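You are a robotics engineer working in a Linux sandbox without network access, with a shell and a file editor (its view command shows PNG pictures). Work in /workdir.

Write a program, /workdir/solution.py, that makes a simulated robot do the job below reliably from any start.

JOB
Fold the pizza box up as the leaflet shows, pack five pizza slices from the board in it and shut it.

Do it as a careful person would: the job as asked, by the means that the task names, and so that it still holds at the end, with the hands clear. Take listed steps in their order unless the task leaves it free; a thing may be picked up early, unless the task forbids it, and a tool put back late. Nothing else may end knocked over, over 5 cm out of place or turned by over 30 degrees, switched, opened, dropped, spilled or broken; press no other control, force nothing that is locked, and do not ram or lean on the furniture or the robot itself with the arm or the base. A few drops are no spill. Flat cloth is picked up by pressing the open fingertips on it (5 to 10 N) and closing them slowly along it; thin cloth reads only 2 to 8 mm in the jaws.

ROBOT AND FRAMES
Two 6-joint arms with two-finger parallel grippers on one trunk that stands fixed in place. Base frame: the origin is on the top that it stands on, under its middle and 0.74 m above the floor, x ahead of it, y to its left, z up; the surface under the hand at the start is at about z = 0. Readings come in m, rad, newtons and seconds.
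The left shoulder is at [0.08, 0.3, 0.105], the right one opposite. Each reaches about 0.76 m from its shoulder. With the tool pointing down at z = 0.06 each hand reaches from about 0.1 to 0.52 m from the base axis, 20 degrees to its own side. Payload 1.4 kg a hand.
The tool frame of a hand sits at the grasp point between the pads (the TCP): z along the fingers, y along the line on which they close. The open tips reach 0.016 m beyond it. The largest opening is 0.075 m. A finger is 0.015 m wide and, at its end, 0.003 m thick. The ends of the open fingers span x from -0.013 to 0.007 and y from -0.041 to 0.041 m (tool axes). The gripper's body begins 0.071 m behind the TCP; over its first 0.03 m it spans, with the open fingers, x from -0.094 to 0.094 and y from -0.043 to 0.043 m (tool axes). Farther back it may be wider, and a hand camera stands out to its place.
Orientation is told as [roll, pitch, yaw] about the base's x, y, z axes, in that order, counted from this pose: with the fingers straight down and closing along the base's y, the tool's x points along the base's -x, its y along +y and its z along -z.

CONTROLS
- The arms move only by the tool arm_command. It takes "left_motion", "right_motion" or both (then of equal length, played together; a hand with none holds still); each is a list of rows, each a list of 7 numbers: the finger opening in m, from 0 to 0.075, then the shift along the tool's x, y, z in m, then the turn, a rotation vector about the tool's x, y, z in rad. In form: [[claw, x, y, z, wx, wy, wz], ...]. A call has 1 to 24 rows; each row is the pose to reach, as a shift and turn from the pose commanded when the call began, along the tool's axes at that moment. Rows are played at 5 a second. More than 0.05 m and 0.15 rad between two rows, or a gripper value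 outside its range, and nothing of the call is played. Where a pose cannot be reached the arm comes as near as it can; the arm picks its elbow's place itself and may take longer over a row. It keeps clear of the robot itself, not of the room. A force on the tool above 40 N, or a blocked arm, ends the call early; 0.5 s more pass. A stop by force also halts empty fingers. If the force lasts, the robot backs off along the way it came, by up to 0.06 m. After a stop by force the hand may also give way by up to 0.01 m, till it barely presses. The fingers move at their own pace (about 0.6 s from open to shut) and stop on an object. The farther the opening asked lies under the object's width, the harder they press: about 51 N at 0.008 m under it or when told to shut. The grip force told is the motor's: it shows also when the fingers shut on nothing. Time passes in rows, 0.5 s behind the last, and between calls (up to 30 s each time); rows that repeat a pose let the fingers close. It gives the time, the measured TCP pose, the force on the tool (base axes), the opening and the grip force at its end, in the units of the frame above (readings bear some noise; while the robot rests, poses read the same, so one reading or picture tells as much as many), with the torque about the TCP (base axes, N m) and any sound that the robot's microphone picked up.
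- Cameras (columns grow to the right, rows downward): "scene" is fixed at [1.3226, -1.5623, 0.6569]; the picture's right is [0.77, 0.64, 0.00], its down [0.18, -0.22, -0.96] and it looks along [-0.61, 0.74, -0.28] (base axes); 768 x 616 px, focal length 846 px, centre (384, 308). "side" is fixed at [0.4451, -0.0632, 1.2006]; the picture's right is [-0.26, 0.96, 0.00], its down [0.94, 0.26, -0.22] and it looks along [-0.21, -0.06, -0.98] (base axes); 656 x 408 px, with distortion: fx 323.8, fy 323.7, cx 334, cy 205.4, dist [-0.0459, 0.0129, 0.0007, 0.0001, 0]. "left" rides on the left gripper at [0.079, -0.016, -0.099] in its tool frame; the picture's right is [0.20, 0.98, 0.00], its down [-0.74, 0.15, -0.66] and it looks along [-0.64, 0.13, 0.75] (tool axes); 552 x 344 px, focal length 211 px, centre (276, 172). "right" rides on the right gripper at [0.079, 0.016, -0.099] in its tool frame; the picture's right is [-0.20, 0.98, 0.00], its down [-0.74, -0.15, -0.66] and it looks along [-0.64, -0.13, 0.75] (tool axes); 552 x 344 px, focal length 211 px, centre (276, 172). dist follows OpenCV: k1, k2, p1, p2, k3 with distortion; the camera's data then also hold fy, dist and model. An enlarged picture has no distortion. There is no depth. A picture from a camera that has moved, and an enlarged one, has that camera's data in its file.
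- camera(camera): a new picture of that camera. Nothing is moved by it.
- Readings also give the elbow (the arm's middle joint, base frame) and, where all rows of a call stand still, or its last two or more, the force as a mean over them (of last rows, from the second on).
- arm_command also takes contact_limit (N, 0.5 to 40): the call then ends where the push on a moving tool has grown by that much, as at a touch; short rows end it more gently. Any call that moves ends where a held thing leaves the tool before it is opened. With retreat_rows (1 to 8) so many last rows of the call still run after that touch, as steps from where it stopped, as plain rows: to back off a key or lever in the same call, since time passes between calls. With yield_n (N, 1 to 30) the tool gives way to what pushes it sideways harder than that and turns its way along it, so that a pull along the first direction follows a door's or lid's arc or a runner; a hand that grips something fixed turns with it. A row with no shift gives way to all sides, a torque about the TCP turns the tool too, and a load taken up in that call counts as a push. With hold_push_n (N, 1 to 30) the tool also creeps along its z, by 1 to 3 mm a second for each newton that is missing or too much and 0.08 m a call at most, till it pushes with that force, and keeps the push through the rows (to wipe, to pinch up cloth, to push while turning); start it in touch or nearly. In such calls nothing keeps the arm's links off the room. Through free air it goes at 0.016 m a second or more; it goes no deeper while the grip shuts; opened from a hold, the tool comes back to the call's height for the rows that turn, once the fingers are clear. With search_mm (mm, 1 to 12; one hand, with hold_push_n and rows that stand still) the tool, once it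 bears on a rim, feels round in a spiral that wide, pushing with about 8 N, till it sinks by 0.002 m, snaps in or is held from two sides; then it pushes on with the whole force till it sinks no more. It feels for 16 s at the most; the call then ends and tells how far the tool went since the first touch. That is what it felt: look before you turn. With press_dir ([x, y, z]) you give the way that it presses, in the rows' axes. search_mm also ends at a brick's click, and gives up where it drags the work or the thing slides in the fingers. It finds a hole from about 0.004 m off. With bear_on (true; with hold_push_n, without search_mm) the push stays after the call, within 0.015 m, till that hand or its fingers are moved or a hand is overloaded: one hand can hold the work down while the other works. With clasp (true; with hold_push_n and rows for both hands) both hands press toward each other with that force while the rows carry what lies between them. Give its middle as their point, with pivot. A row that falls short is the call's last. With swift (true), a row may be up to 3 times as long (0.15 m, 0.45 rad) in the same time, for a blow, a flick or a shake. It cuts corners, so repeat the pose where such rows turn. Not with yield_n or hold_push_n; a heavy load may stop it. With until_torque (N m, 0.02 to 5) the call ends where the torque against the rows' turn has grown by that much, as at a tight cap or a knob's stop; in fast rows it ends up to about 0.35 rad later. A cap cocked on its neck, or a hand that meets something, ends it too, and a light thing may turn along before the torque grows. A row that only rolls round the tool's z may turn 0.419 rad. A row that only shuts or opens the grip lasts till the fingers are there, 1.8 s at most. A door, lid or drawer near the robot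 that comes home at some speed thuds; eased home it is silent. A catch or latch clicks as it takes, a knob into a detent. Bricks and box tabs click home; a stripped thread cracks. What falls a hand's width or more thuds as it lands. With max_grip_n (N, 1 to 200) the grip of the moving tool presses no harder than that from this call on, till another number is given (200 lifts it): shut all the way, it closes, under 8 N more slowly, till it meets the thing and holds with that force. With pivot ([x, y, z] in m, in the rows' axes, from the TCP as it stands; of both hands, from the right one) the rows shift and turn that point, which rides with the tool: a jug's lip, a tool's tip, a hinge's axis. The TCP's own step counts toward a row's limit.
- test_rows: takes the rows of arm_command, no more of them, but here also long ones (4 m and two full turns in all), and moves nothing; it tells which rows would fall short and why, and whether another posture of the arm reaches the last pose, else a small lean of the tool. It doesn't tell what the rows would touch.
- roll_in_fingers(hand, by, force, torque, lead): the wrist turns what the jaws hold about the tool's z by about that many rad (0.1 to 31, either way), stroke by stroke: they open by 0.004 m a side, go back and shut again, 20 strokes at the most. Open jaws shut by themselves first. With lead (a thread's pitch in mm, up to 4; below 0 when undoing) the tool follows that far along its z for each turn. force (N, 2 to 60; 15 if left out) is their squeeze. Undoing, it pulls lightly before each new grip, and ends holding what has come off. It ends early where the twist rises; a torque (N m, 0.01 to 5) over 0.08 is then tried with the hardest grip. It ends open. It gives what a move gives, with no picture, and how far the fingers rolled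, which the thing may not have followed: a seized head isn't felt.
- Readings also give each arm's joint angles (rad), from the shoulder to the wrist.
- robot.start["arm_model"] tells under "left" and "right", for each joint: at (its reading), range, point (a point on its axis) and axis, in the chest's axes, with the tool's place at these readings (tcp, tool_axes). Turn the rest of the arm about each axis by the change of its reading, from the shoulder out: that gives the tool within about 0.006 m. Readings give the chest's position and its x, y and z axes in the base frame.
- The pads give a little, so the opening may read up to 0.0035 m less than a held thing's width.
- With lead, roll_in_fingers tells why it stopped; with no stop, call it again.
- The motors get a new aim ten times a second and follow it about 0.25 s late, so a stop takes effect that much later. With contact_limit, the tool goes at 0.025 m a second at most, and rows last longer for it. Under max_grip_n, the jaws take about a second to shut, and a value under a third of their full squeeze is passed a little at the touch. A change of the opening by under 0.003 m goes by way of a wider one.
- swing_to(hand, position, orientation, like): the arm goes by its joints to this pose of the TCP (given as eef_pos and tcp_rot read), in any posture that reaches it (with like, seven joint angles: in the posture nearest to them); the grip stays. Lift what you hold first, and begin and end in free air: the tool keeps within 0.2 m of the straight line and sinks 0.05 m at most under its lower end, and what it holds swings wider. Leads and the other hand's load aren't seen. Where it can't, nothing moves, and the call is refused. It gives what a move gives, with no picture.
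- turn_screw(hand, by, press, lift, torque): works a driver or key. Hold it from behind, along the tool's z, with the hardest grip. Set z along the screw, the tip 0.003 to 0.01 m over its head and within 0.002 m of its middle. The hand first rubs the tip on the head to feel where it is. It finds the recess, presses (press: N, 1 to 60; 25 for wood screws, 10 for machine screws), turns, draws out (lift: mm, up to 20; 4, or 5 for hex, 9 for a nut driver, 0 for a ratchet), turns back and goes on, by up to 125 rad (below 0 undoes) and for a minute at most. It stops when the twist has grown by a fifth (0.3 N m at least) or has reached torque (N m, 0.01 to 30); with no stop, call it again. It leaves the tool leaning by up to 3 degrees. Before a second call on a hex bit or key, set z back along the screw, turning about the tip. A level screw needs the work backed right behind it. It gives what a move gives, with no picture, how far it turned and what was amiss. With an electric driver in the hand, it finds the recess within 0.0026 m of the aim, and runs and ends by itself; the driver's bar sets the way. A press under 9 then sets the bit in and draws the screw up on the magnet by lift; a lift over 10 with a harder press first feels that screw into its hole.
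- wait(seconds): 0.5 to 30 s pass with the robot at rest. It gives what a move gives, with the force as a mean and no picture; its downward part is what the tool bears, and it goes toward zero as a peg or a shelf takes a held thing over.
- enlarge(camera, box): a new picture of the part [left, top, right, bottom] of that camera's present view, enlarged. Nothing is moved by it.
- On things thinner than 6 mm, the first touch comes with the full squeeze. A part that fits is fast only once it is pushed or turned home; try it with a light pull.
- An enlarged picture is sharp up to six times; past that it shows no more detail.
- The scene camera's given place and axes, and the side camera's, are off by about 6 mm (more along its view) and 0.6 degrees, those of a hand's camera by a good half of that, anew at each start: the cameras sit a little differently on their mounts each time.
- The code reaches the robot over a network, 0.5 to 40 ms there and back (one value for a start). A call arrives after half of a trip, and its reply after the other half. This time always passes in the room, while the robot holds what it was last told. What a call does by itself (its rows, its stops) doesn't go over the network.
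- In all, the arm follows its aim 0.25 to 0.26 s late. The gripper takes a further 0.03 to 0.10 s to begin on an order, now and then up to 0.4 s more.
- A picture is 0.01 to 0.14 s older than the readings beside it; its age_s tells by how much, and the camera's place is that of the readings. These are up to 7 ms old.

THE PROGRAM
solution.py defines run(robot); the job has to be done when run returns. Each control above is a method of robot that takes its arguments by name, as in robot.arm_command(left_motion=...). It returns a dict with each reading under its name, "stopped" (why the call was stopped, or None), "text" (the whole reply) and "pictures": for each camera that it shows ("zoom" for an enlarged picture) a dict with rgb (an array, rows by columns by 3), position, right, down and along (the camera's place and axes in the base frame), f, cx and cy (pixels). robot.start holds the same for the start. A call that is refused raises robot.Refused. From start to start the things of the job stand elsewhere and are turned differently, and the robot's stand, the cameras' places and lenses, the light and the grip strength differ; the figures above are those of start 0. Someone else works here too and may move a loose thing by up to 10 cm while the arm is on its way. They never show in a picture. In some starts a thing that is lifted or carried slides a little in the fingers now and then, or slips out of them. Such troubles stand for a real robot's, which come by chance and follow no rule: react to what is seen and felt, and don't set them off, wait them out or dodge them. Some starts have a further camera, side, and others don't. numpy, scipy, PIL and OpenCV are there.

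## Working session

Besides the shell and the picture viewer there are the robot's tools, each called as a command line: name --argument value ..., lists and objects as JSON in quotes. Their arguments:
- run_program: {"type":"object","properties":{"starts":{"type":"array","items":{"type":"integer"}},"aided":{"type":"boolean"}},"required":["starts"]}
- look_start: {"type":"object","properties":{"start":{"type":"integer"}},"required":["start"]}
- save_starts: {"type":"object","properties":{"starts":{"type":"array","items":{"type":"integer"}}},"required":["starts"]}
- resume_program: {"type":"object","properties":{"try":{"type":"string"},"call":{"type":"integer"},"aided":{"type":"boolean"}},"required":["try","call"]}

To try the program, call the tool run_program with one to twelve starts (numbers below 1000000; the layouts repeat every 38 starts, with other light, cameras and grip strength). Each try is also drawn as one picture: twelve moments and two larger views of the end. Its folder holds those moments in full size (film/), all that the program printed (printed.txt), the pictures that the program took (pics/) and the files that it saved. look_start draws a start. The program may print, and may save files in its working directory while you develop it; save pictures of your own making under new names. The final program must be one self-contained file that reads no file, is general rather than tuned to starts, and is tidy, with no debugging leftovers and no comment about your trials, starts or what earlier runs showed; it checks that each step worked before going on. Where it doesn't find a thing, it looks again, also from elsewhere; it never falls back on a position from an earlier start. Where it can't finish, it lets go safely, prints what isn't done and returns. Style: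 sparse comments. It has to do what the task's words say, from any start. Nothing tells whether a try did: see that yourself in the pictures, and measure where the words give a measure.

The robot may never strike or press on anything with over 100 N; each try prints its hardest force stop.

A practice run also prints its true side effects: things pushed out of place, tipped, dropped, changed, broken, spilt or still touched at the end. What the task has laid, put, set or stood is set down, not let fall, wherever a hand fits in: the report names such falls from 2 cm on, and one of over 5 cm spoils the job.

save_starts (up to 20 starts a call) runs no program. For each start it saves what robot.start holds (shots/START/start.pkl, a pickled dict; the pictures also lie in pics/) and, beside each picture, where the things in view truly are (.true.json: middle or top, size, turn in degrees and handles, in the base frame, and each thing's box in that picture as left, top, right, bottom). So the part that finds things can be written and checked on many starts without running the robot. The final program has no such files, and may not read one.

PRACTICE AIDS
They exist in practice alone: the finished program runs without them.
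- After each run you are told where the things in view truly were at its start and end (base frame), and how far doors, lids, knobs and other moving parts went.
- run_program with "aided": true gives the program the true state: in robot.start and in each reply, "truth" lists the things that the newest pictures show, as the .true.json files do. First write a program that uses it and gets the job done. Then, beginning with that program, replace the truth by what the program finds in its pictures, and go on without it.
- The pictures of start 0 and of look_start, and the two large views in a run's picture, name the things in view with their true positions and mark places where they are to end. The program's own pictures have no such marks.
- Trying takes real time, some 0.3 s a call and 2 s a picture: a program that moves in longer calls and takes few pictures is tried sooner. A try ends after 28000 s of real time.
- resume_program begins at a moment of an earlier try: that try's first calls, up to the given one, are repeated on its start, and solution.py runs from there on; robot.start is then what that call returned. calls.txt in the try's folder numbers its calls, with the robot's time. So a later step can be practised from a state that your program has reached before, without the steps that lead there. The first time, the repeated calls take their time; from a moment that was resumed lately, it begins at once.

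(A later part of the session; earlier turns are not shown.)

run_program --starts '[1,39,77,115]' --aided true

```text
start 1: the program ran to its end; ended at 802 s after 419 calls; force stops 0; side effects: pizza box front is still touched; pizza box flap is still touched; picture: runs/038_start1/film.png
truly, at the start (base frame, m): pizza box middle [0.298, -0.133, 0.002], turned 91.0 degrees; pizza slice middle [0.358, 0.288, 0.022], turned 102.0 degrees; pizza box inside top [0.297, -0.133, 0.003], turned 91.0 degrees; pizza slice middle [0.39, 0.138, 0.022], turned 103.0 degrees; pizza slice middle [0.227, 0.217, 0.022], turned 104.0 degrees; pizza slice middle [0.241, 0.136, 0.022], turned 97.0 degrees; pizza slice middle [0.377, 0.214, 0.022], turned 99.0 degrees; pizza box left front ear middle [0.405, -0.283, 0.002], turned to -0.0 degrees (shut 90.0, open 0.0); pizza box left side middle [0.3, -0.284, 0.002], turned to 0.0 degrees (shut 90.0, open 0.0); board middle [0.303, 0.199, 0.006], turned 101.0 degrees; pizza box front wall middle [0.402, -0.132, 0.002], turned to -0.0 degrees (shut 90.0, open 0.0); pizza box wall top middle [0.43, -0.132, 0.002], turned to -0.0 degrees (shut 90.0, open 0.0); pizza box inner wall middle [0.457, -0.132, 0.002], turned to -0.0 degrees (shut 90.0, open 0.0); pizza box left back ear middle [0.197, -0.285, 0.002], turned to 0.0 degrees (shut 90.0, open 0.0); pizza box back wall middle [0.195, -0.134, 0.002], turned to -0.0 degrees (shut 90.0, open 0.0); pizza box right front ear middle [0.402, 0.019, 0.002], turned to -0.0 degrees (shut 90.0, open 0.0)
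truly, at the end (base frame, m): pizza box middle [0.176, -0.19, 0.002], turned -66.0 degrees; pizza slice middle [0.358, 0.288, 0.022], turned 102.0 degrees; pizza box inside top [0.178, -0.19, 0.003], turned -66.0 degrees; pizza slice middle [0.39, 0.138, 0.022], turned 103.0 degrees; pizza slice middle [0.227, 0.217, 0.022], turned 104.0 degrees; pizza slice middle [0.241, 0.136, 0.022], turned 97.0 degrees; pizza slice middle [0.377, 0.214, 0.022], turned 99.0 degrees; pizza box left front ear middle [0.067, -0.132, 0.027], turned to 89.6 degrees (shut 90.0, open 0.0); pizza box lid flap middle [0.209, -0.176, 0.137], turned to 60.1 degrees (shut 90.0, open 0.0); pizza box left side middle [0.125, -0.074, 0.026], turned to 88.9 degrees (shut 90.0, open 0.0); pizza box wall top middle [0.107, -0.221, 0.051], turned to 83.8 degrees (shut 90.0, open 0.0); pizza box inner wall middle [0.11, -0.22, 0.027], turned to 95.3 degrees (shut 90.0, open 0.0); pizza box front wall middle [0.104, -0.223, 0.026], turned to 89.4 degrees (shut 90.0, open 0.0); pizza box left lid wing middle [0.192, -0.043, 0.067], turned to 70.9 degrees (shut 90.0, open 0.0); pizza box lid middle [0.26, -0.153, 0.072], turned to 111.9 degrees (shut 90.0, open 0.0); pizza box left back ear middle [0.215, -0.061, 0.026], turned to 64.7 degrees (shut 90.0, open 0.0)
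truly, parts that move: pizza box left front ear turns from 90 (shut) to 0 (open) degrees: -0 at the start, -2.2 to 136.7 on the way, 89.6 at the end; pizza box left side turns from 90 (shut) to 0 (open) degrees: 0 at the start, 0 to 135.5 on the way, 88.9 at the end; pizza box front wall turns from 90 (shut) to 0 (open) degrees: -0 at the start, -1 to 90.6 on the way, 89.4 at the end; pizza box wall top turns from 90 (shut) to 0 (open) degrees: -0 at the start, -0.3 to 96.4 on the way, 83.8 at the end; pizza box inner wall turns from 90 (shut) to 0 (open) degrees: -0 at the start, -1.1 to 110.7 on the way, 95.3 at the end; pizza box left back ear turns from 90 (shut) to 0 (open) degrees: 0 at the start, -2.1 to 124 on the way, 64.7 at the end; pizza box back wall turns from 90 (shut) to 0 (open) degrees: -0 at the start, -1.1 to 9 on the way, -0 at the end; pizza box right front ear turns from 90 (shut) to 0 (open) degrees: -0 at the start, -2.3 to 144 on the way, 89.6 at the end

start 39: the program ran to its end; ended at 940 s after 486 calls; force stops 0; side effects: none; picture: runs/038_start39/film.png
truly, at the start (base frame, m): pizza box middle [0.298, -0.133, 0.002], turned 91.0 degrees; pizza slice middle [0.358, 0.288, 0.022], turned 102.0 degrees; pizza box inside top [0.297, -0.133, 0.003], turned 91.0 degrees; pizza slice middle [0.39, 0.138, 0.022], turned 103.0 degrees; pizza slice middle [0.227, 0.217, 0.022], turned 104.0 degrees; pizza slice middle [0.241, 0.136, 0.022], turned 97.0 degrees; pizza slice middle [0.377, 0.214, 0.022], turned 99.0 degrees; pizza box left front ear middle [0.405, -0.283, 0.002], turned to -0.0 degrees (shut 90.0, open 0.0); pizza box left side middle [0.3, -0.284, 0.002], turned to 0.0 degrees (shut 90.0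, open 0.0); board middle [0.303, 0.199, 0.006], turned 101.0 degrees; pizza box front wall middle [0.402, -0.132, 0.002], turned to -0.0 degrees (shut 90.0, open 0.0); pizza box wall top middle [0.43, -0.132, 0.002], turned to -0.0 degrees (shut 90.0, open 0.0); pizza box inner wall middle [0.457, -0.132, 0.002], turned to -0.0 degrees (shut 90.0, open 0.0); pizza box left back ear middle [0.197, -0.285, 0.002], turned to 0.0 degrees (shut 90.0, open 0.0); pizza box back wall middle [0.195, -0.134, 0.002], turned to -0.0 degrees (shut 90.0, open 0.0); pizza box right front ear middle [0.402, 0.019, 0.002], turned to -0.0 degrees (shut 90.0, open 0.0)
truly, at the end (base frame, m): pizza box middle [0.259, -0.113, 0.002], turned -153.0 degrees; pizza slice middle [0.358, 0.288, 0.022], turned 102.0 degrees; pizza box inside top [0.259, -0.114, 0.003], turned -153.0 degrees; pizza slice middle [0.39, 0.138, 0.022], turned 103.0 degrees; pizza slice middle [0.227, 0.217, 0.022], turned 104.0 degrees; pizza slice middle [0.241, 0.136, 0.022], turned 97.0 degrees; pizza slice middle [0.377, 0.214, 0.022], turned 99.0 degrees; pizza box right front ear middle [0.137, -0.089, 0.027], turned to 89.6 degrees (shut 90.0, open 0.0); pizza box wall top middle [0.224, -0.045, 0.051], turned to 80.7 degrees (shut 90.0, open 0.0); pizza box inner wall middle [0.226, -0.048, 0.028], turned to 98.3 degrees (shut 90.0, open 0.0); pizza box front wall middle [0.222, -0.042, 0.026], turned to 89.5 degrees (shut 90.0, open 0.0); pizza box right side middle [0.146, -0.17, 0.026], turned to 88.8 degrees (shut 90.0, open 0.0); pizza box right back ear middle [0.207, -0.233, 0.027], turned to 73.6 degrees (shut 90.0, open 0.0); pizza box left front ear middle [0.311, -0.001, 0.026], turned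 to 89.6 degrees (shut 90.0, open 0.0); pizza box back wall middle [0.306, -0.205, 0.002], turned to 0.0 degrees (shut 90.0, open 0.0); pizza box left side middle [0.371, -0.055, 0.026], turned to 89.3 degrees (shut 90.0, open 0.0)
truly, parts that move: pizza box left front ear turns from 90 (shut) to 0 (open) degrees: -0 at the start, -1 to 124.6 on the way, 89.6 at the end; pizza box left side turns from 90 (shut) to 0 (open) degrees: 0 at the start, 0 to 134.7 on the way, 89.3 at the end; pizza box front wall turns from 90 (shut) to 0 (open) degrees: -0 at the start, -0.3 to 90.6 on the way, 89.5 at the end; pizza box wall top turns from 90 (shut) to 0 (open) degrees: -0 at the start, -0.3 to 95.3 on the way, 80.7 at the end; pizza box inner wall turns from 90 (shut) to 0 (open) degrees: -0 at the start, -1.4 to 109.8 on the way, 98.3 at the end; pizza box left back ear turns from 90 (shut) to 0 (open) degrees: 0 at the start, -1 to 143.8 on the way, 75.1 at the end; pizza box back wall turns from 90 (shut) to 0 (open) degrees: -0 at the start, -0.7 to 14.4 on the way, 0 at the end; pizza box right front ear turns from 90 (shut) to 0 (open) degrees: -0 at the start, -3.5 to 144.2 on the way, 89.6 at the end

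start 77: the program ran to its end; ended at 1082 s after 568 calls; force stops 0; side effects: pizza slice broken; pizza slice broken; pizza slice is still touched; picture: runs/038_start77/film.png
truly, at the start (base frame, m): pizza box middle [0.298, -0.133, 0.002], turned 91.0 degrees; pizza slice middle [0.358, 0.288, 0.022], turned 102.0 degrees; pizza box inside top [0.297, -0.133, 0.003], turned 91.0 degrees; pizza slice middle [0.39, 0.138, 0.022], turned 103.0 degrees; pizza slice middle [0.227, 0.217, 0.022], turned 104.0 degrees; pizza slice middle [0.241, 0.136, 0.022], turned 97.0 degrees; pizza slice middle [0.377, 0.214, 0.022], turned 99.0 degrees; pizza box left front ear middle [0.405, -0.283, 0.002], turned to -0.0 degrees (shut 90.0, open 0.0); pizza box left side middle [0.3, -0.284, 0.002], turned to 0.0 degrees (shut 90.0, open 0.0); board middle [0.303, 0.199, 0.006], turned 101.0 degrees; pizza box front wall middle [0.402, -0.132, 0.002], turned to -0.0 degrees (shut 90.0, open 0.0); pizza box wall top middle [0.43, -0.132, 0.002], turned to -0.0 degrees (shut 90.0, open 0.0); pizza box inner wall middle [0.457, -0.132, 0.002], turned to -0.0 degrees (shut 90.0, open 0.0); pizza box left back ear middle [0.197, -0.285, 0.002], turned to 0.0 degrees (shut 90.0, open 0.0); pizza box back wall middle [0.195, -0.134, 0.002], turned to -0.0 degrees (shut 90.0, open 0.0); pizza box right front ear middle [0.402, 0.019, 0.002], turned to -0.0 degrees (shut 90.0, open 0.0)
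truly, at the end (base frame, m): pizza box middle [0.321, -0.076, 0.002], turned -179.0 degrees; pizza slice middle [0.362, 0.27, 0.022], turned 98.0 degrees; pizza box inside top [0.321, -0.077, 0.003], turned -179.0 degrees; pizza slice middle [0.405, 0.129, 0.018], turned 102.0 degrees; pizza slice middle [0.227, 0.217, 0.022], turned 104.0 degrees; pizza slice middle [0.242, 0.136, 0.022], turned 97.0 degrees; pizza slice middle [0.377, 0.214, 0.022], turned 99.0 degrees; pizza box left lid wing middle [0.45, -0.26, 0.055], turned to 79.5 degrees (shut 90.0, open 0.0); pizza box lid flap middle [0.325, -0.33, 0.094], turned to 69.5 degrees (shut 90.0, open 0.0); board middle [0.303, 0.199, 0.006], turned 101.0 degrees; pizza box left front ear middle [0.418, 0.002, 0.027], turned to 89.6 degrees (shut 90.0, open 0.0); pizza box lid middle [0.324, -0.268, 0.038], turned to 29.7 degrees (shut 90.0, open 0.0); pizza box front wall middle [0.32, 0.004, 0.026], turned to 89.5 degrees (shut 90.0, open 0.0); pizza box wall top middle [0.32, 0.001, 0.051], turned to 81.1 degrees (shut 90.0, open 0.0); pizza box inner wall middle [0.32, -0.003, 0.028], turned to 97.9 degrees (shut 90.0, open 0.0); pizza box left back ear middle [0.423, -0.157, 0.027], turned to 74.7 degrees (shut 90.0, open 0.0)
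truly, parts that move: pizza box left front ear turns from 90 (shut) to 0 (open) degrees: -0 at the start, -3.1 to 142.8 on the way, 89.6 at the end; pizza box left side turns from 90 (shut) to 0 (open) degrees: 0 at the start, 0 to 136 on the way, 88.8 at the end; pizza box front wall turns from 90 (shut) to 0 (open) degrees: -0 at the start, -0.6 to 90.6 on the way, 89.5 at the end; pizza box wall top turns from 90 (shut) to 0 (open) degrees: -0 at the start, -0 to 97 on the way, 81.1 at the end; pizza box inner wall turns from 90 (shut) to 0 (open) degrees: -0 at the start, -1.2 to 110.8 on the way, 97.9 at the end; pizza box left back ear turns from 90 (shut) to 0 (open) degrees: 0 at the start, -3.1 to 144.2 on the way, 74.7 at the end; pizza box back wall turns from 90 (shut) to 0 (open) degrees: -0 at the start, -5.4 to 9.8 on the way, -0 at the end; pizza box right front ear turns from 90 (shut) to 0 (open) degrees: -0 at the start, -8.4 to 141.2 on the way, 89.6 at the end

start 115: the program ran to its end; ended at 630 s after 340 calls; force stops 2, the hardest at 44 N; side effects: pizza box inner is still touched; pizza box right side is still touched; picture: runs/038_start115/film.png
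truly, at the start (base frame, m): pizza box middle [0.298, -0.133, 0.002], turned 91.0 degrees; pizza slice middle [0.358, 0.288, 0.022], turned 102.0 degrees; pizza box inside top [0.297, -0.133, 0.003], turned 91.0 degrees; pizza slice middle [0.39, 0.138, 0.022], turned 103.0 degrees; pizza slice middle [0.227, 0.217, 0.022], turned 104.0 degrees; pizza slice middle [0.241, 0.136, 0.022], turned 97.0 degrees; pizza slice middle [0.377, 0.214, 0.022], turned 99.0 degrees; pizza box left front ear middle [0.405, -0.283, 0.002], turned to -0.0 degrees (shut 90.0, open 0.0); pizza box left side middle [0.3, -0.284, 0.002], turned to 0.0 degrees (shut 90.0, open 0.0); board middle [0.303, 0.199, 0.006], turned 101.0 degrees; pizza box front wall middle [0.402, -0.132, 0.002], turned to -0.0 degrees (shut 90.0, open 0.0); pizza box wall top middle [0.43, -0.132, 0.002], turned to -0.0 degrees (shut 90.0, open 0.0); pizza box inner wall middle [0.457, -0.132, 0.002], turned to -0.0 degrees (shut 90.0, open 0.0); pizza box left back ear middle [0.197, -0.285, 0.002], turned to 0.0 degrees (shut 90.0, open 0.0); pizza box back wall middle [0.195, -0.134, 0.002], turned to -0.0 degrees (shut 90.0, open 0.0); pizza box right front ear middle [0.402, 0.019, 0.002], turned to -0.0 degrees (shut 90.0, open 0.0)
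truly, at the end (base frame, m): pizza box middle [0.273, -0.136, 0.002], turned -171.0 degrees; pizza slice middle [0.358, 0.288, 0.022], turned 102.0 degrees; pizza box inside top [0.274, -0.138, 0.003], turned -171.0 degrees; pizza slice middle [0.39, 0.138, 0.022], turned 103.0 degrees; pizza slice middle [0.227, 0.217, 0.022], turned 104.0 degrees; pizza slice middle [0.241, 0.136, 0.022], turned 97.0 degrees; pizza slice middle [0.377, 0.214, 0.022], turned 99.0 degrees; pizza box right side middle [0.147, -0.156, 0.026], turned to 87.4 degrees (shut 90.0, open 0.0); pizza box inner wall middle [0.254, -0.014, 0.057], turned to 6.0 degrees (shut 90.0, open 0.0); pizza box wall top middle [0.254, -0.015, 0.029], turned to 53.6 degrees (shut 90.0, open 0.0); pizza box right back ear middle [0.187, -0.234, 0.027], turned to 75.0 degrees (shut 90.0, open 0.0); pizza box front wall middle [0.258, -0.036, 0.014], turned to 28.9 degrees (shut 90.0, open 0.0); pizza box left front ear middle [0.37, -0.032, 0.035], turned to 66.1 degrees (shut 90.0, open 0.0); pizza box right front ear middle [0.163, -0.072, 0.028], turned to 80.3 degrees (shut 90.0, open 0.0); pizza box back wall middle [0.29, -0.238, 0.002], turned to 0.2 degrees (shut 90.0, open 0.0); pizza box left side middle [0.408, -0.115, 0.024], turned to 66.4 degrees (shut 90.0, open 0.0)
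truly, parts that move: pizza box left front ear turns from 90 (shut) to 0 (open) degrees: -0 at the start, -0.3 to 124.7 on the way, 66.1 at the end; pizza box left side turns from 90 (shut) to 0 (open) degrees: 0 at the start, 0 to 134.3 on the way, 66.4 at the end; pizza box front wall turns from 90 (shut) to 0 (open) degrees: -0 at the start, -0.9 to 90.6 on the way, 28.9 at the end; pizza box wall top turns from 90 (shut) to 0 (open) degrees: -0 at the start, -0.2 to 87.2 on the way, 53.6 at the end; pizza box inner wall turns from 90 (shut) to 0 (open) degrees: -0 at the start, -0.8 to 18.8 on the way, 6 at the end; pizza box left back ear turns from 90 (shut) to 0 (open) degrees: 0 at the start, -0.3 to 143.9 on the way, 74.7 at the end; pizza box back wall turns from 90 (shut) to 0 (open) degrees: -0 at the start, -0.2 to 0.6 on the way, 0.2 at the end; pizza box right front ear turns from 90 (shut) to 0 (open) degrees: -0 at the start, -4 to 144.1 on the way, 80.3 at the end
```

```bash
cd /workdir; for s in 1 77; do echo "=== $s"; head -1 runs/038_start$s/log.txt; awk '/raise., .front/{f=1} f' runs/038_start$s/log.txt | cut -c1-150 ; done
```

```text
=== 1
variant 3 {'empty': 1, 'tricks': 'rutd', 'reach': 0.043, 'scoop': 4} /workdir/runs/038_start1
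# ('raise', 'front') left cost 0.0 call 186 t=411 cpu 1.5
  hold r tip=-43,-1,1 w=0 e=0,-0,-0 F=3,1,20 g=40 
  l tip=205,0,-2 w=0 e=0,0,0 F=1,7,19 g=40 
  l tip=133,-1,69 w=0 e=-2,-1,-1 F=-2,5,-2 g=40 box=251,-193,2 -254 t0 front=28 inner=9 rim=45
  l tip=97,3,35 w=0 e=2,1,-1 F=-6,18,8 g=39 box=257,-217,2 -254 t0 front=36 inner=3 rim=41
  l tip=162,-3,84 w=0 e=-1,-1,1 F=0,-1,-1 g=40 front=16 inner=1 rim=23
   fit 0.77 err [1.5 4.4] 0.3
# ('raise', 'front') left cost 0.0 call 203 t=438 cpu 0.3
  l tip=193,2,-1 w=0 e=0,0,0 F=-1,7,16 g=40 
  l tip=129,-3,41 w=0 e=-3,-2,0 F=-0,5,-2 g=40 box=257,-216,2 -254 t0 front=33 inner=4 rim=34
  l tip=89,-1,40 w=0 e=-2,-1,0 F=-1,5,1 g=40 box=257,-218,2 -254 t0 ear+=85 ear-=84 front=77 inner=1 rim=23 side+=73
  l tip=163,-2,83 w=0 e=-0,-1,0 F=-1,-0,-1 g=40 ear-=73 front=38 side-=70
   fit 0.73 err [2.7 4.7] 0.6
  hold r tip=-1,-125,28 w=4 e=-0,0,-0 F=-2,-1,1 g=7 box=249,-212,2 -254 t0 ear+=76 ear-=80 front=35 side-=86
# drag right [259.7 -93.3 106.6] cpu 10.9
   fit 0.77 err [0.9 3.5] 0.4
# ('lock', 'front') left cost 0.2 call 225 t=477 cpu 1.4
  hold r tip=-31,126,23 w=2 e=-0,-0,-0 F=0,0,0 g=48 box=257,-90,2 -254 t0 ear+=81 ear-=73 front=32 side+=87 side-=76
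  l tip=217,35,35 w=56 e=1,0,-0 F=0,-0,2 g=0 box=257,-89,2 -254 t0 
  l tip=82,34,79 w=56 e=-5,-1,-0 F=-2,5,-1 g=0 box=258,-93,2 -255 t0 ear+=90 ear-=100 front=90 inner=5 rim=35
  l tip=68,33,59 w=56 e=-1,-1,-0 F=-0,3,8 g=0 ear-=110 inner=13 rim=65
  l tip=67,33,46 w=56 e=-1,-0,-0 F=0,2,8 g=0 box=258,-94,2 -255 t0 ear-=105 rim=85
  l tip=56,34,22 w=42 e=-1,-0,-0 F=-2,4,8 g=2 box=257,-95,2 -255 t0 ear-=93 inner=34 rim=96 side+=90
   stopped: stopped in row 5 (left hand): the held thing left the tool; the commanded pose is now the measured one
   TEXT stopped in row 5 (left hand): the held thing left the tool; the commanded pose is now the measured one
  l tip=64,35,13 w=31 e=-1,-0,-0 F=-1,2,1 g=2 box=256,-95,2 -255 t0 ear-=90 inner=56
  l tip=71,35,13 w=9 e=-1,-0,-1 F=-1,4,10 g=55 box=256,-97,2 -256 t0 inner=111 rim=69
   TEXT heard: click, click
  l tip=74,37,10 w=8 e=-1,-0,-1 F=-2,5,0 g=55 box=255,-94,3 -254 t1 inner=95 rim=85
  l tip=73,36,11 w=8 e=-1,-0,-1 F=1,2,2 g=56 box=256,-94,3 -255 t1 
  l tip=73,31,9 w=8 e=-0,-2,-1 F=-5,2,2 g=55 box=258,-94,2 -255 t0 
  l tip=74,30,7 w=8 e=0,-2,-1 F=-2,1,21 g=55 
  l tip=71,32,65 w=33 e=-0,-1,-0 F=0,-1,-1 g=0 
   fit 0.39 err [0.3 4.7] 1.3
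# ('pry', 'flap') right cost 0.0 call 256 t=523 cpu 0.3
  r tip=-288,-4,0 w=75 e=0,0,0 F=2,2,13 g=0 
  r tip=-286,-5,-0 w=63 e=-0,-1,1 F=3,-6,12 g=12 box=258,-95,2 -255 t0 
  r tip=-258,-5,14 w=34 e=4,0,0 F=-0,-1,11 g=0 box=251,-85,2 -254 t0 flap=13
  r tip=-312,-4,63 w=75 e=-2,-2,-1 F=-2,0,-1 g=0 
   fit 0.62 err [2.6 3.6] 1.4
# ('pry', 'flap') right cost 0.0 call 266 t=542 cpu 0.2
  r tip=-287,-3,1 w=75 e=0,0,0 F=3,-1,8 g=0 
  r tip=-281,-4,1 w=67 e=1,-1,1 F=3,-4,11 g=9 box=251,-86,2 -254 t0 
  r tip=-264,-6,18 w=44 e=1,-0,1 F=1,-4,11 g=2 box=245,-73,2 -253 t0 flap=68
  r tip=-310,-7,62 w=75 e=-2,-2,-1 F=-3,0,-1 g=0 box=243,-68,2 -253 t0 flap=39
   fit 0.72 err [1.5 4.1] 0.9
# ('pry', 'wing-') right cost 0.0 call 275 t=554 cpu 0.5
  r tip=-212,-133,0 w=74 e=0,0,0 F=-4,0,8 g=0 
  r tip=-212,-131,-0 w=61 e=1,0,0 F=5,3,11 g=8 
  r tip=-210,-94,1 w=0 e=-0,6,1 F=4,1,6 g=22 box=234,-70,2 -253 t0 wing-=16
  r tip=-213,-167,63 w=75 e=2,-4,0 F=-1,-1,0 g=0 box=236,-70,2 -253 t0 side-=90
   fit 0.54 err [2.4 3.1] 1.1
# ('pry', 'wing-') right cost 0.0 call 284 t=574 cpu 0.4
  r tip=-211,-130,1 w=75 e=0,0,0 F=1,1,10 g=0 
  r tip=-212,-126,1 w=65 e=1,1,-0 F=4,3,14 g=7 wing-=18
  r tip=-210,-108,16 w=41 e=0,1,1 F=5,2,10 g=3 box=230,-71,2 -253 t0 wing-=86
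  r tip=-212,-166,63 w=75 e=2,-4,1 F=-0,-0,-0 g=0 box=232,-71,2 -253 t0 wing-=41
   fit 0.46 err [2.  2.5] 0.9
# ('press', 'wing-') right cost 0.3 call 293 t=585 cpu 0.4
  r tip=-215,-123,1 w=75 e=0,0,0 F=-0,1,7 g=0 
  r tip=-214,-98,6 w=19 e=0,-0,-0 F=3,0,8 g=1 wing-=138
  r tip=-215,-137,53 w=75 e=1,-1,0 F=0,-0,-0 g=0 box=231,-72,2 -253 t0 wing-=74
   fit 0.64 err [5.4 4.7] 0.2
# ('press', 'wing-') right cost 0.3 call 301 t=604 cpu 0.3
  r tip=-215,-123,1 w=75 e=0,0,0 F=4,0,9 g=0 
  r tip=-214,-93,6 w=19 e=0,1,-0 F=0,0,13 g=1 wing-=148
  r tip=-213,-137,54 w=75 e=0,-1,1 F=-1,-1,-2 g=0 box=232,-73,2 -253 t0 wing-=82
   fit 0.67 err [4.2 4.7] 0.5
# ('press', 'flap') right cost 0.3 call 309 t=616 cpu 0.2
  r tip=-277,-4,1 w=75 e=0,0,0 F=-0,0,6 g=0 
  r tip=-255,-5,9 w=24 e=-0,-1,1 F=2,-1,10 g=2 flap=125
  r tip=-289,-5,52 w=75 e=-1,-1,-0 F=1,-0,-1 g=0 box=231,-72,2 -253 t0 flap=67
   fit 0.74 err [2.9 2.1] 1.1
# ('press', 'flap') right cost 0.3 call 317 t=632 cpu 0.2
  r tip=-279,-4,2 w=75 e=0,0,0 F=-1,-0,5 g=0 
  r tip=-253,-5,9 w=26 e=0,-1,1 F=4,0,12 g=2 box=232,-73,2 -253 t0 flap=126
  r tip=-287,-6,53 w=75 e=-1,-1,-0 F=-0,0,-1 g=0 box=231,-73,2 -253 t0 flap=71
   fit 0.72 err [3.3 2.9] 1.1
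  hold r tip=0,-125,29 w=2 e=-0,-0,0 F=-2,-2,0 g=34 
# drag right [ 194.3 -170.1 -151.9] cpu 7.2
   fit 0.49 err [1.6 3.7] 1.2
# ('pry', 'wing+') right cost 0.9 call 333 t=669 cpu 0.1
  r tip=-198,133,0 w=75 e=0,0,0 F=3,1,10 g=0 box=190,-174,2 -154 t0 
  r tip=-198,130,-0 w=74 e=-0,-1,0 F=6,-2,12 g=2 
  r tip=-199,99,3 w=0 e=6,1,-1 F=-2,-2,1 g=0 box=190,-175,2 -153 t0 flap=68 wing+=24
  r tip=-197,152,62 w=75 e=-0,-1,-0 F=-4,-1,-1 g=0 box=190,-174,2 -154 t0 flap=64
   fit 0.68 err [2.7 4.9] 0.9
# ('pry', 'wing+') right cost 0.5 call 342 t=688 cpu 0.0
  r tip=-198,132,1 w=74 e=0,0,0 F=4,-1,11 g=0 
  r tip=-198,126,1 w=64 e=0,-0,1 F=5,-3,13 g=9 box=190,-175,2 -154 t0 
  r tip=-199,101,8 w=18 e=2,-0,0 F=-2,-4,10 g=0 box=190,-175,2 -153 t0 wing+=133
  r tip=-202,155,64 w=75 e=-1,-2,-1 F=-3,-1,-2 g=0 flap=60 wing+=65
   fit 0.64 err [3.2 4.6] 0.3
# ('press', 'wing+') right cost 0.3 call 351 t=700 cpu 0.1
  r tip=-197,123,1 w=75 e=0,0,0 F=-1,-2,8 g=0 
  r tip=-198,96,6 w=18 e=-0,-0,1 F=-2,-3,12 g=0 wing+=145
  r tip=-202,133,52 w=75 e=-0,-1,-0 F=0,0,-1 g=0 box=189,-174,2 -153 t0 wing+=79
   fit 0.52 err [5.1 3.2] 0.3
# ('raise', 'lid') right cost 1.0 call 359 t=712 cpu 0.7
  hold l tip=-3,-77,2 w=0 e=0,0,0 F=-1,2,16 g=42 
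  r tip=-216,123,22 w=40 e=-0,0,0 F=-0,-0,0 g=0 
  r tip=-216,120,21 w=2 e=0,0,0 F=-5,-2,1 g=19 wing+=89
  r tip=-128,136,127 w=2 e=-3,-2,-2 F=4,-2,-2 g=16 box=176,-189,22 -161 t9 back=8 wing+=82
  r tip=-184,122,107 w=36 e=0,-1,0 F=-0,0,-1 g=0 box=189,-176,2 -154 t0 back=0 wing+=79
   BAD FIT [-23.    1.8]
   fit 0.51 err [3. 4.] 0.0
# ('raise', 'lid') right cost 1.0 call 375 t=738 cpu 0.3
  r tip=-214,120,23 w=40 e=0,1,1 F=-1,-1,2 g=0 lid=14
  r tip=-214,119,21 w=3 e=0,1,1 F=1,-0,2 g=19 box=188,-176,2 -154 t0 lid=12 wing+=89
  r tip=-126,134,126 w=3 e=-3,-2,-0 F=5,-0,-4 g=18 box=175,-191,22 -162 t9 back=9 wing+=82
  r tip=-183,122,107 w=36 e=1,-1,0 F=-1,1,-2 g=0 box=189,-177,2 -154 t0 back=0 wing+=79
   fit 0.42 err [4.8 2. ] -0.7
# ('raise', 'lid') right cost 1.0 call 387 t=752 cpu 0.3
  r tip=-212,120,23 w=40 e=-0,1,1 F=0,-1,1 g=0 lid=0
  r tip=-212,118,22 w=2 e=1,1,1 F=-3,-1,1 g=18 box=189,-178,2 -154 t0 lid=13 wing+=89
  r tip=-124,132,124 w=3 e=-3,-1,-1 F=5,-0,-4 g=17 box=176,-193,21 -162 t9 lid=56 wing+=83
  r tip=-182,121,107 w=36 e=0,-1,0 F=0,0,-2 g=0 box=189,-179,2 -155 t0 wing+=79
   BAD FIT [17.7  8.9]
   fit 0.45 err [3. 4.] 0.0
# ('shut', 'lid') left cost 1.1 call 399 t=767 cpu 1.1
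  hold r tip=78,-69,28 w=9 e=-0,0,0 F=0,2,0 g=36 box=188,-181,2 -156 t0 lid=23
  l tip=-238,-60,70 w=75 e=1,0,-0 F=4,-3,1 g=0 box=189,-181,2 -156 t0 
  l tip=-33,-49,150 w=75 e=2,-9,0 F=12,6,11 g=0 box=175,-192,2 -159 t0 lid=96 wing-=79
   TEXT right hand out of reach, approached as far as the arm can: row 4 (row 4: the arm would meet the other arm; short by 0.007 m and 0.0 rad)
SNAG out of reach
   TEXT right hand out of reach, approached as far as the arm can: row 3 (row 3: the arm would meet the other arm; short by 0.023 m and 0.0 rad)
SNAG2 out of reach
   fit 0.34 err [-2.7  6.1] 0.2
SNAG no place for the box
   TEXT right hand out of reach, approached as far as the arm can: row 3 (row 3: the arm would meet the other arm; short by 0.023 m and 0.0 rad)
SNAG2 out of reach
   fit 0.37 err [-1.8  6.6] -0.0
real 1434 sim 802 cpu 175
=== 77
variant 0 {'tricks': 'trud'} /workdir/runs/038_start77
# ('raise', 'front') left cost 0.0 call 228 t=485 cpu 1.9
  hold r tip=-46,68,1 w=0 e=0,0,0 F=3,-1,18 g=42 
  l tip=201,-35,-1 w=0 e=0,0,0 F=-6,1,16 g=38 
  l tip=131,-36,69 w=0 e=-2,-2,1 F=-5,5,-1 g=39 box=343,-169,2 -215 t0 front=27 inner=8 rim=45
  l tip=70,-44,54 w=0 e=-1,-5,2 F=-2,6,5 g=39 box=357,-176,2 -220 t0 ear+=84 ear-=85 front=76 inner=2 rim=29 side+=71 side-=73
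  l tip=167,-31,84 w=0 e=-1,0,-0 F=-0,-0,-0 g=38 ear+=74 ear-=75 front=37 rim=24
   fit 0.49 err [1.1 6. ] 0.6
  hold r tip=0,-125,26 w=2 e=-0,1,-0 F=-0,-0,-0 g=55 box=354,-179,2 -220 t0 ear-=83 front=32 side-=88
# drag right [258.1 -90.  100.6] cpu 11.2
   fit 0.78 err [1.2 4.3] 0.6
  hold r tip=-2,-125,26 w=7 e=-0,0,-0 F=0,0,-0 g=2 box=246,-104,2 -259 t0 ear-=75 side-=80
# drag right [256.2 -96.7 111.6] cpu 5.8
   fit 0.8 err [1.5 4.5] 1.5
# ('raise', 'front') left cost 0.0 call 263 t=559 cpu 0.7
  hold r tip=-45,69,1 w=0 e=-0,0,0 F=1,1,18 g=39 box=250,-98,2 -251 t0 front=30 side-=77
  l tip=180,36,-2 w=0 e=0,0,0 F=-7,8,24 g=39 
  l tip=118,38,30 w=0 e=-6,-2,-0 F=-2,2,-1 g=38 front=44
  l tip=88,37,41 w=0 e=-3,-0,0 F=-1,6,-3 g=39 ear+=86 ear-=86 front=80 side+=69
  l tip=162,39,83 w=0 e=-1,-0,-1 F=0,-1,-2 g=39 ear+=74 front=42
   fit 0.45 err [0.1 4.9] 1.2
# ('lock', 'front') left cost 0.6 call 280 t=587 cpu 1.7
  hold r tip=-17,128,23 w=2 e=-0,-0,0 F=-1,-0,0 g=54 box=248,-98,2 -251 t0 ear+=83 ear-=75 front=38 side+=88
  l tip=212,-35,53 w=56 e=1,-0,-0 F=0,-0,1 g=0 
  l tip=78,-36,79 w=56 e=-5,-2,0 F=-3,5,0 g=0 box=248,-102,2 -253 t0 ear+=90 ear-=99 front=90 inner=4 rim=34 side-=72
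  l tip=65,-37,59 w=56 e=-2,-1,0 F=-1,1,7 g=0 ear-=110 inner=12 rim=65 side-=81
  l tip=64,-36,44 w=56 e=-1,-1,0 F=0,0,7 g=0 ear-=104 rim=88 side-=91
  l tip=55,-36,24 w=41 e=-2,-1,-0 F=-2,3,7 g=2 box=248,-102,2 -252 t0 ear-=92 inner=32 rim=97 side+=90
   stopped: stopped in row 5 (left hand): the held thing left the tool; the commanded pose is now the measured one
   TEXT stopped in row 5 (left hand): the held thing left the tool; the commanded pose is now the measured one
  l tip=60,-35,19 w=30 e=-2,-1,-0 F=0,1,0 g=2 box=247,-102,2 -252 t0 ear-=90 inner=52
  l tip=67,-35,18 w=9 e=-2,-1,-1 F=-3,5,9 g=55 box=247,-104,2 -253 t0 inner=111 rim=69 side-=89
  l tip=72,-34,16 w=8 e=-1,-1,-0 F=-4,2,10 g=54 box=245,-101,2 -252 t0 inner=108 rim=72
   TEXT heard: click, click
  l tip=67,-35,13 w=9 e=-2,-0,0 F=-3,2,2 g=55 box=248,-107,4 -251 t2 inner=98 rim=82
  l tip=67,-34,14 w=9 e=-2,-1,0 F=4,-1,4 g=55 box=249,-106,4 -251 t2 
  l tip=68,-35,11 w=8 e=-1,-0,0 F=-2,1,19 g=55 
  l tip=72,-36,69 w=33 e=-1,-1,-0 F=1,-1,-0 g=0 box=249,-106,4 -251 t1 
   fit 0.56 err [3.5 2. ] 0.5
# ('pry', 'flap') right cost 0.0 call 312 t=641 cpu 0.1
  r tip=-288,-4,1 w=75 e=0,0,0 F=-3,2,7 g=0 box=249,-106,2 -251 t0 
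  r tip=-286,-5,1 w=59 e=-0,-1,1 F=2,-3,8 g=8 box=249,-107,2 -251 t0 
  r tip=-258,-5,11 w=21 e=5,0,0 F=0,-3,6 g=0 box=247,-102,2 -251 t0 
  r tip=-312,-5,64 w=75 e=-2,-2,-1 F=-2,0,-0 g=0 
   fit 0.66 err [2.8 3.9] 1.1
# ('pry', 'flap') right cost 0.0 call 322 t=660 cpu 0.2
  r tip=-288,-3,1 w=75 e=0,0,0 F=-1,-0,7 g=0 
  r tip=-286,-4,0 w=61 e=-0,-1,1 F=2,-3,10 g=6 
  r tip=-258,-3,13 w=29 e=4,1,0 F=1,1,11 g=0 box=240,-94,2 -250 t0 flap=9
  r tip=-312,-6,63 w=75 e=-2,-2,-1 F=-2,0,-0 g=0 box=241,-95,2 -250 t0 
   fit 0.66 err [2.5 3. ] 1.1
# ('pry', 'flap') right cost 0.0 call 331 t=672 cpu 0.1
  r tip=-288,-2,2 w=75 e=0,0,0 F=-2,-3,9 g=0 
  r tip=-283,-3,2 w=64 e=0,-0,1 F=2,-5,12 g=10 
  r tip=-264,-4,17 w=39 e=1,-0,1 F=1,-4,9 g=2 box=230,-76,2 -249 t0 flap=57
  r tip=-310,-6,61 w=75 e=-2,-2,-1 F=-3,-0,-1 g=0 box=229,-73,2 -249 t0 flap=36
   fit 0.76 err [2.5 2.5] 0.9
# ('pry', 'wing-') right cost 0.0 call 340 t=683 cpu 0.3
  r tip=-192,-133,0 w=75 e=0,0,0 F=1,1,14 g=0 
  r tip=-193,-131,-0 w=61 e=0,-0,-0 F=6,2,10 g=6 
  r tip=-191,-104,11 w=32 e=-1,3,1 F=-1,-0,14 g=0 box=221,-76,2 -249 t0 wing-=14
  r tip=-194,-167,65 w=75 e=1,-4,0 F=-2,0,0 g=0 box=224,-76,2 -249 t0 
   fit 0.57 err [2.9 2.7] 1.0
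# ('pry', 'wing-') right cost 0.0 call 350 t=705 cpu 0.2
  r tip=-192,-131,1 w=75 e=0,0,0 F=-0,0,5 g=0 
  r tip=-192,-127,1 w=65 e=0,1,0 F=4,3,12 g=6 box=223,-76,2 -249 t0 wing-=16
  r tip=-190,-108,15 w=43 e=0,1,1 F=4,0,12 g=2 box=213,-77,2 -250 t0 wing-=74
  r tip=-192,-165,62 w=75 e=2,-4,1 F=-2,-1,-1 g=0 wing-=39
   fit 0.52 err [2.1 2.2] 0.7
# ('press', 'wing-') right cost 0.3 call 359 t=716 cpu 0.5
  r tip=-215,-125,1 w=75 e=0,0,0 F=-0,0,9 g=0 
  r tip=-214,-97,6 w=20 e=0,0,-0 F=1,0,8 g=2 wing-=140
  r tip=-215,-139,53 w=75 e=0,-1,1 F=1,-0,-0 g=0 box=212,-77,2 -250 t0 wing-=76
   fit 0.64 err [5.  3.1] -0.1
# ('press', 'wing-') right cost 0.3 call 367 t=735 cpu 0.4
  r tip=-215,-125,1 w=75 e=0,0,0 F=2,0,8 g=0 
  r tip=-215,-97,6 w=19 e=0,0,-0 F=2,3,9 g=1 box=213,-77,2 -250 t0 wing-=140
  r tip=-215,-135,53 w=74 e=0,-1,1 F=0,0,-2 g=0 box=212,-78,2 -250 t0 wing-=80
   fit 0.72 err [5.1 2.9] -0.1
# ('press', 'flap') right cost 0.3 call 375 t=748 cpu 0.2
  r tip=-278,-4,2 w=74 e=0,0,0 F=2,-1,9 g=0 
  r tip=-255,-5,9 w=24 e=-0,-1,1 F=0,-2,9 g=3 box=212,-79,2 -250 t0 flap=124
  r tip=-291,-5,54 w=75 e=-1,-1,0 F=0,0,-2 g=0 box=211,-77,2 -250 t0 flap=66
   fit 0.71 err [3.  1.7] 0.6
# ('press', 'flap') right cost 0.3 call 383 t=764 cpu 0.2
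  r tip=-276,-3,2 w=75 e=0,0,0 F=1,-1,10 g=0 
  r tip=-251,-4,9 w=25 e=0,-0,1 F=0,-2,12 g=2 box=211,-75,2 -250 t0 flap=123
  r tip=-289,-7,55 w=75 e=-1,-1,-0 F=0,0,-0 g=0 box=210,-73,2 -250 t0 flap=70
   fit 0.71 err [2.5 0.7] 0.8
  hold r tip=76,1,30 w=9 e=-0,-0,1 F=-2,-3,1 g=38 box=211,-76,2 -250 t0 
# drag right [312.5 -72.3  90.8] cpu 4.3
   fit 0.57 err [2.7 4.1] 0.3
  hold l tip=2,127,31 w=2 e=0,0,0 F=-1,2,0 g=34 box=309,-75,2 -270 t0 
# drag left [389.7 -70.9  31.3] cpu 5.7
   fit 0.64 err [3.3 6.9] 1.2
# ('pry', 'wing+') right cost 0.0 call 408 t=816 cpu 0.0
  r tip=-195,137,-0 w=75 e=0,0,0 F=-0,-1,10 g=0 box=389,-80,2 31 t0 
  r tip=-194,132,0 w=59 e=1,-0,0 F=-3,4,9 g=8 box=388,-79,2 31 t0 
  r tip=-192,107,14 w=34 e=-3,-3,0 F=0,0,6 g=0 box=395,-91,2 30 t0 wing+=17
  r tip=-194,156,64 w=75 e=2,0,1 F=-2,-2,-1 g=0 
   fit 0.65 err [1.1 5.7] 0.8
# ('pry', 'wing+') right cost 0.0 call 420 t=842 cpu 0.0
  r tip=-193,133,2 w=75 e=0,0,0 F=-2,1,6 g=0 
  r tip=-193,128,1 w=64 e=0,-0,-0 F=0,5,11 g=7 box=394,-90,2 30 t0 
  r tip=-189,110,19 w=39 e=1,-1,-0 F=-3,3,13 g=6 box=398,-97,2 29 t0 wing+=89
  r tip=-193,155,63 w=75 e=2,0,1 F=-1,-2,-0 g=0 box=399,-98,2 29 t0 wing+=45
   fit 0.66 err [0.7 5.9] 1.4
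# ('press', 'wing+') right cost 0.3 call 429 t=854 cpu 0.1
  r tip=-192,127,1 w=75 e=0,0,0 F=-0,2,16 g=0 
  r tip=-191,97,7 w=19 e=1,-1,0 F=-1,2,7 g=3 box=400,-99,2 30 t0 wing+=135
  r tip=-191,137,53 w=75 e=1,-0,1 F=-0,-0,-1 g=0 box=401,-101,2 30 t0 wing+=72
   fit 0.59 err [0.9 6.1] 0.7
# ('press', 'wing+') right cost 0.3 call 438 t=867 cpu 0.1
  r tip=-194,126,1 w=74 e=0,0,0 F=2,3,17 g=0 
  r tip=-191,95,7 w=19 e=-0,-2,0 F=1,3,9 g=1 box=406,-105,2 31 t0 wing+=122
  r tip=-192,138,53 w=75 e=1,-0,1 F=1,-0,-2 g=0 box=407,-106,2 31 t0 wing+=72
   fit 0.66 err [0.9 5.7] 0.8
# ('raise', 'lid') left cost 1.0 call 447 t=881 cpu 0.7
  hold r tip=-42,-68,1 w=0 e=-0,-0,0 F=-1,-2,17 g=42 
  l tip=-215,127,20 w=40 e=1,-0,-0 F=0,-0,1 g=0 
  l tip=-215,124,19 w=3 e=0,-1,-0 F=-1,1,1 g=17 wing+=89
  l tip=-119,126,117 w=3 e=2,-0,1 F=-6,2,-10 g=18 box=420,-100,17 25 t7 back=9 lid=54 wing+=82
  l tip=-180,120,105 w=36 e=0,-1,1 F=-1,0,-2 g=0 box=403,-101,2 31 t0 back=0 wing+=72
   fit 0.29 err [4.9 0.7] 0.8
# ('raise', 'lid') left cost 1.0 call 463 t=907 cpu 0.8
  hold r tip=-42,-65,1 w=0 e=0,0,0 F=3,0,16 g=42 lid=0
  l tip=-215,127,20 w=40 e=1,-0,-0 F=1,1,2 g=0 lid=11
  l tip=-215,127,20 w=3 e=1,0,-0 F=1,0,3 g=14 wing+=91
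  l tip=-118,127,116 w=3 e=3,-0,1 F=-6,2,-9 g=16 box=414,-96,17 26 t7 back=10 lid=64 wing+=84
  l tip=-181,118,104 w=36 e=-0,-1,1 F=0,-2,-1 g=0 box=398,-97,2 32 t0 back=0 lid=28 wing+=72
   fit 0.3 err [0.6 5.7] 1.2
# ('raise', 'lid') left cost 1.0 call 481 t=937 cpu 0.6
  hold r tip=-42,-65,1 w=0 e=-0,0,0 F=2,-1,19 g=42 lid=0
  l tip=-212,129,23 w=40 e=1,-0,-0 F=1,1,3 g=0 lid=13
  l tip=-214,123,22 w=2 e=0,-1,0 F=1,1,1 g=19 wing+=90
  l tip=-116,123,116 w=3 e=3,-1,1 F=-3,-1,-8 g=15 box=407,-91,15 28 t6 back=10 lid=66 wing+=84
  l tip=-182,117,108 w=36 e=-0,-1,0 F=0,0,-2 g=0 box=394,-92,2 33 t0 back=0 wing+=72
   fit 0.27 err [4.6 0.7] 0.2
# ('pack0', 'slice') left cost 0.0 call 499 t=968 cpu 0.0
SNAG no slice in the fingers
   fit 0.0 err [4.6 0.7] 0.2
# ('pack0', 'slice') left cost 0.0 call 509 t=984 cpu 0.0
SNAG no slice in the fingers
   fit 0.0 err [4.6 0.7] 0.2
# ('pack0', 'slice') left cost 0.0 call 518 t=995 cpu 0.0
SNAG no slice in the fingers
   fit 0.13 err [4.6 0.7] 0.2
# ('pack0', 'slice') left cost 0.0 call 527 t=1005 cpu 0.1
SNAG no slice in the fingers
   fit 0.15 err [4.6 0.7] 0.2
# ('pack1', 'slice') right cost 0.7 call 536 t=1016 cpu 0.0
SNAG no slice in the fingers
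   fit 0.47 err [3.  6.9] 0.2
  hold l tip=0,128,29 w=2 e=-0,0,0 F=1,-1,2 g=34 box=394,-91,2 33 t0 lid=30
# drag left [317.  -65.1  93.2] cpu 7.0
   fit 0.66 err [-0.6  6.3] 0.6
# ('pack1', 'slice') left cost 0.4 call 556 t=1060 cpu 0.0
SNAG no slice in the fingers
   fit 0.47 err [3.7 4.7] 0.4
# ('pack1', 'slice') left cost 0.4 call 564 t=1073 cpu 0.0
SNAG no slice in the fingers
real 1925 sim 1082 cpu 238
```

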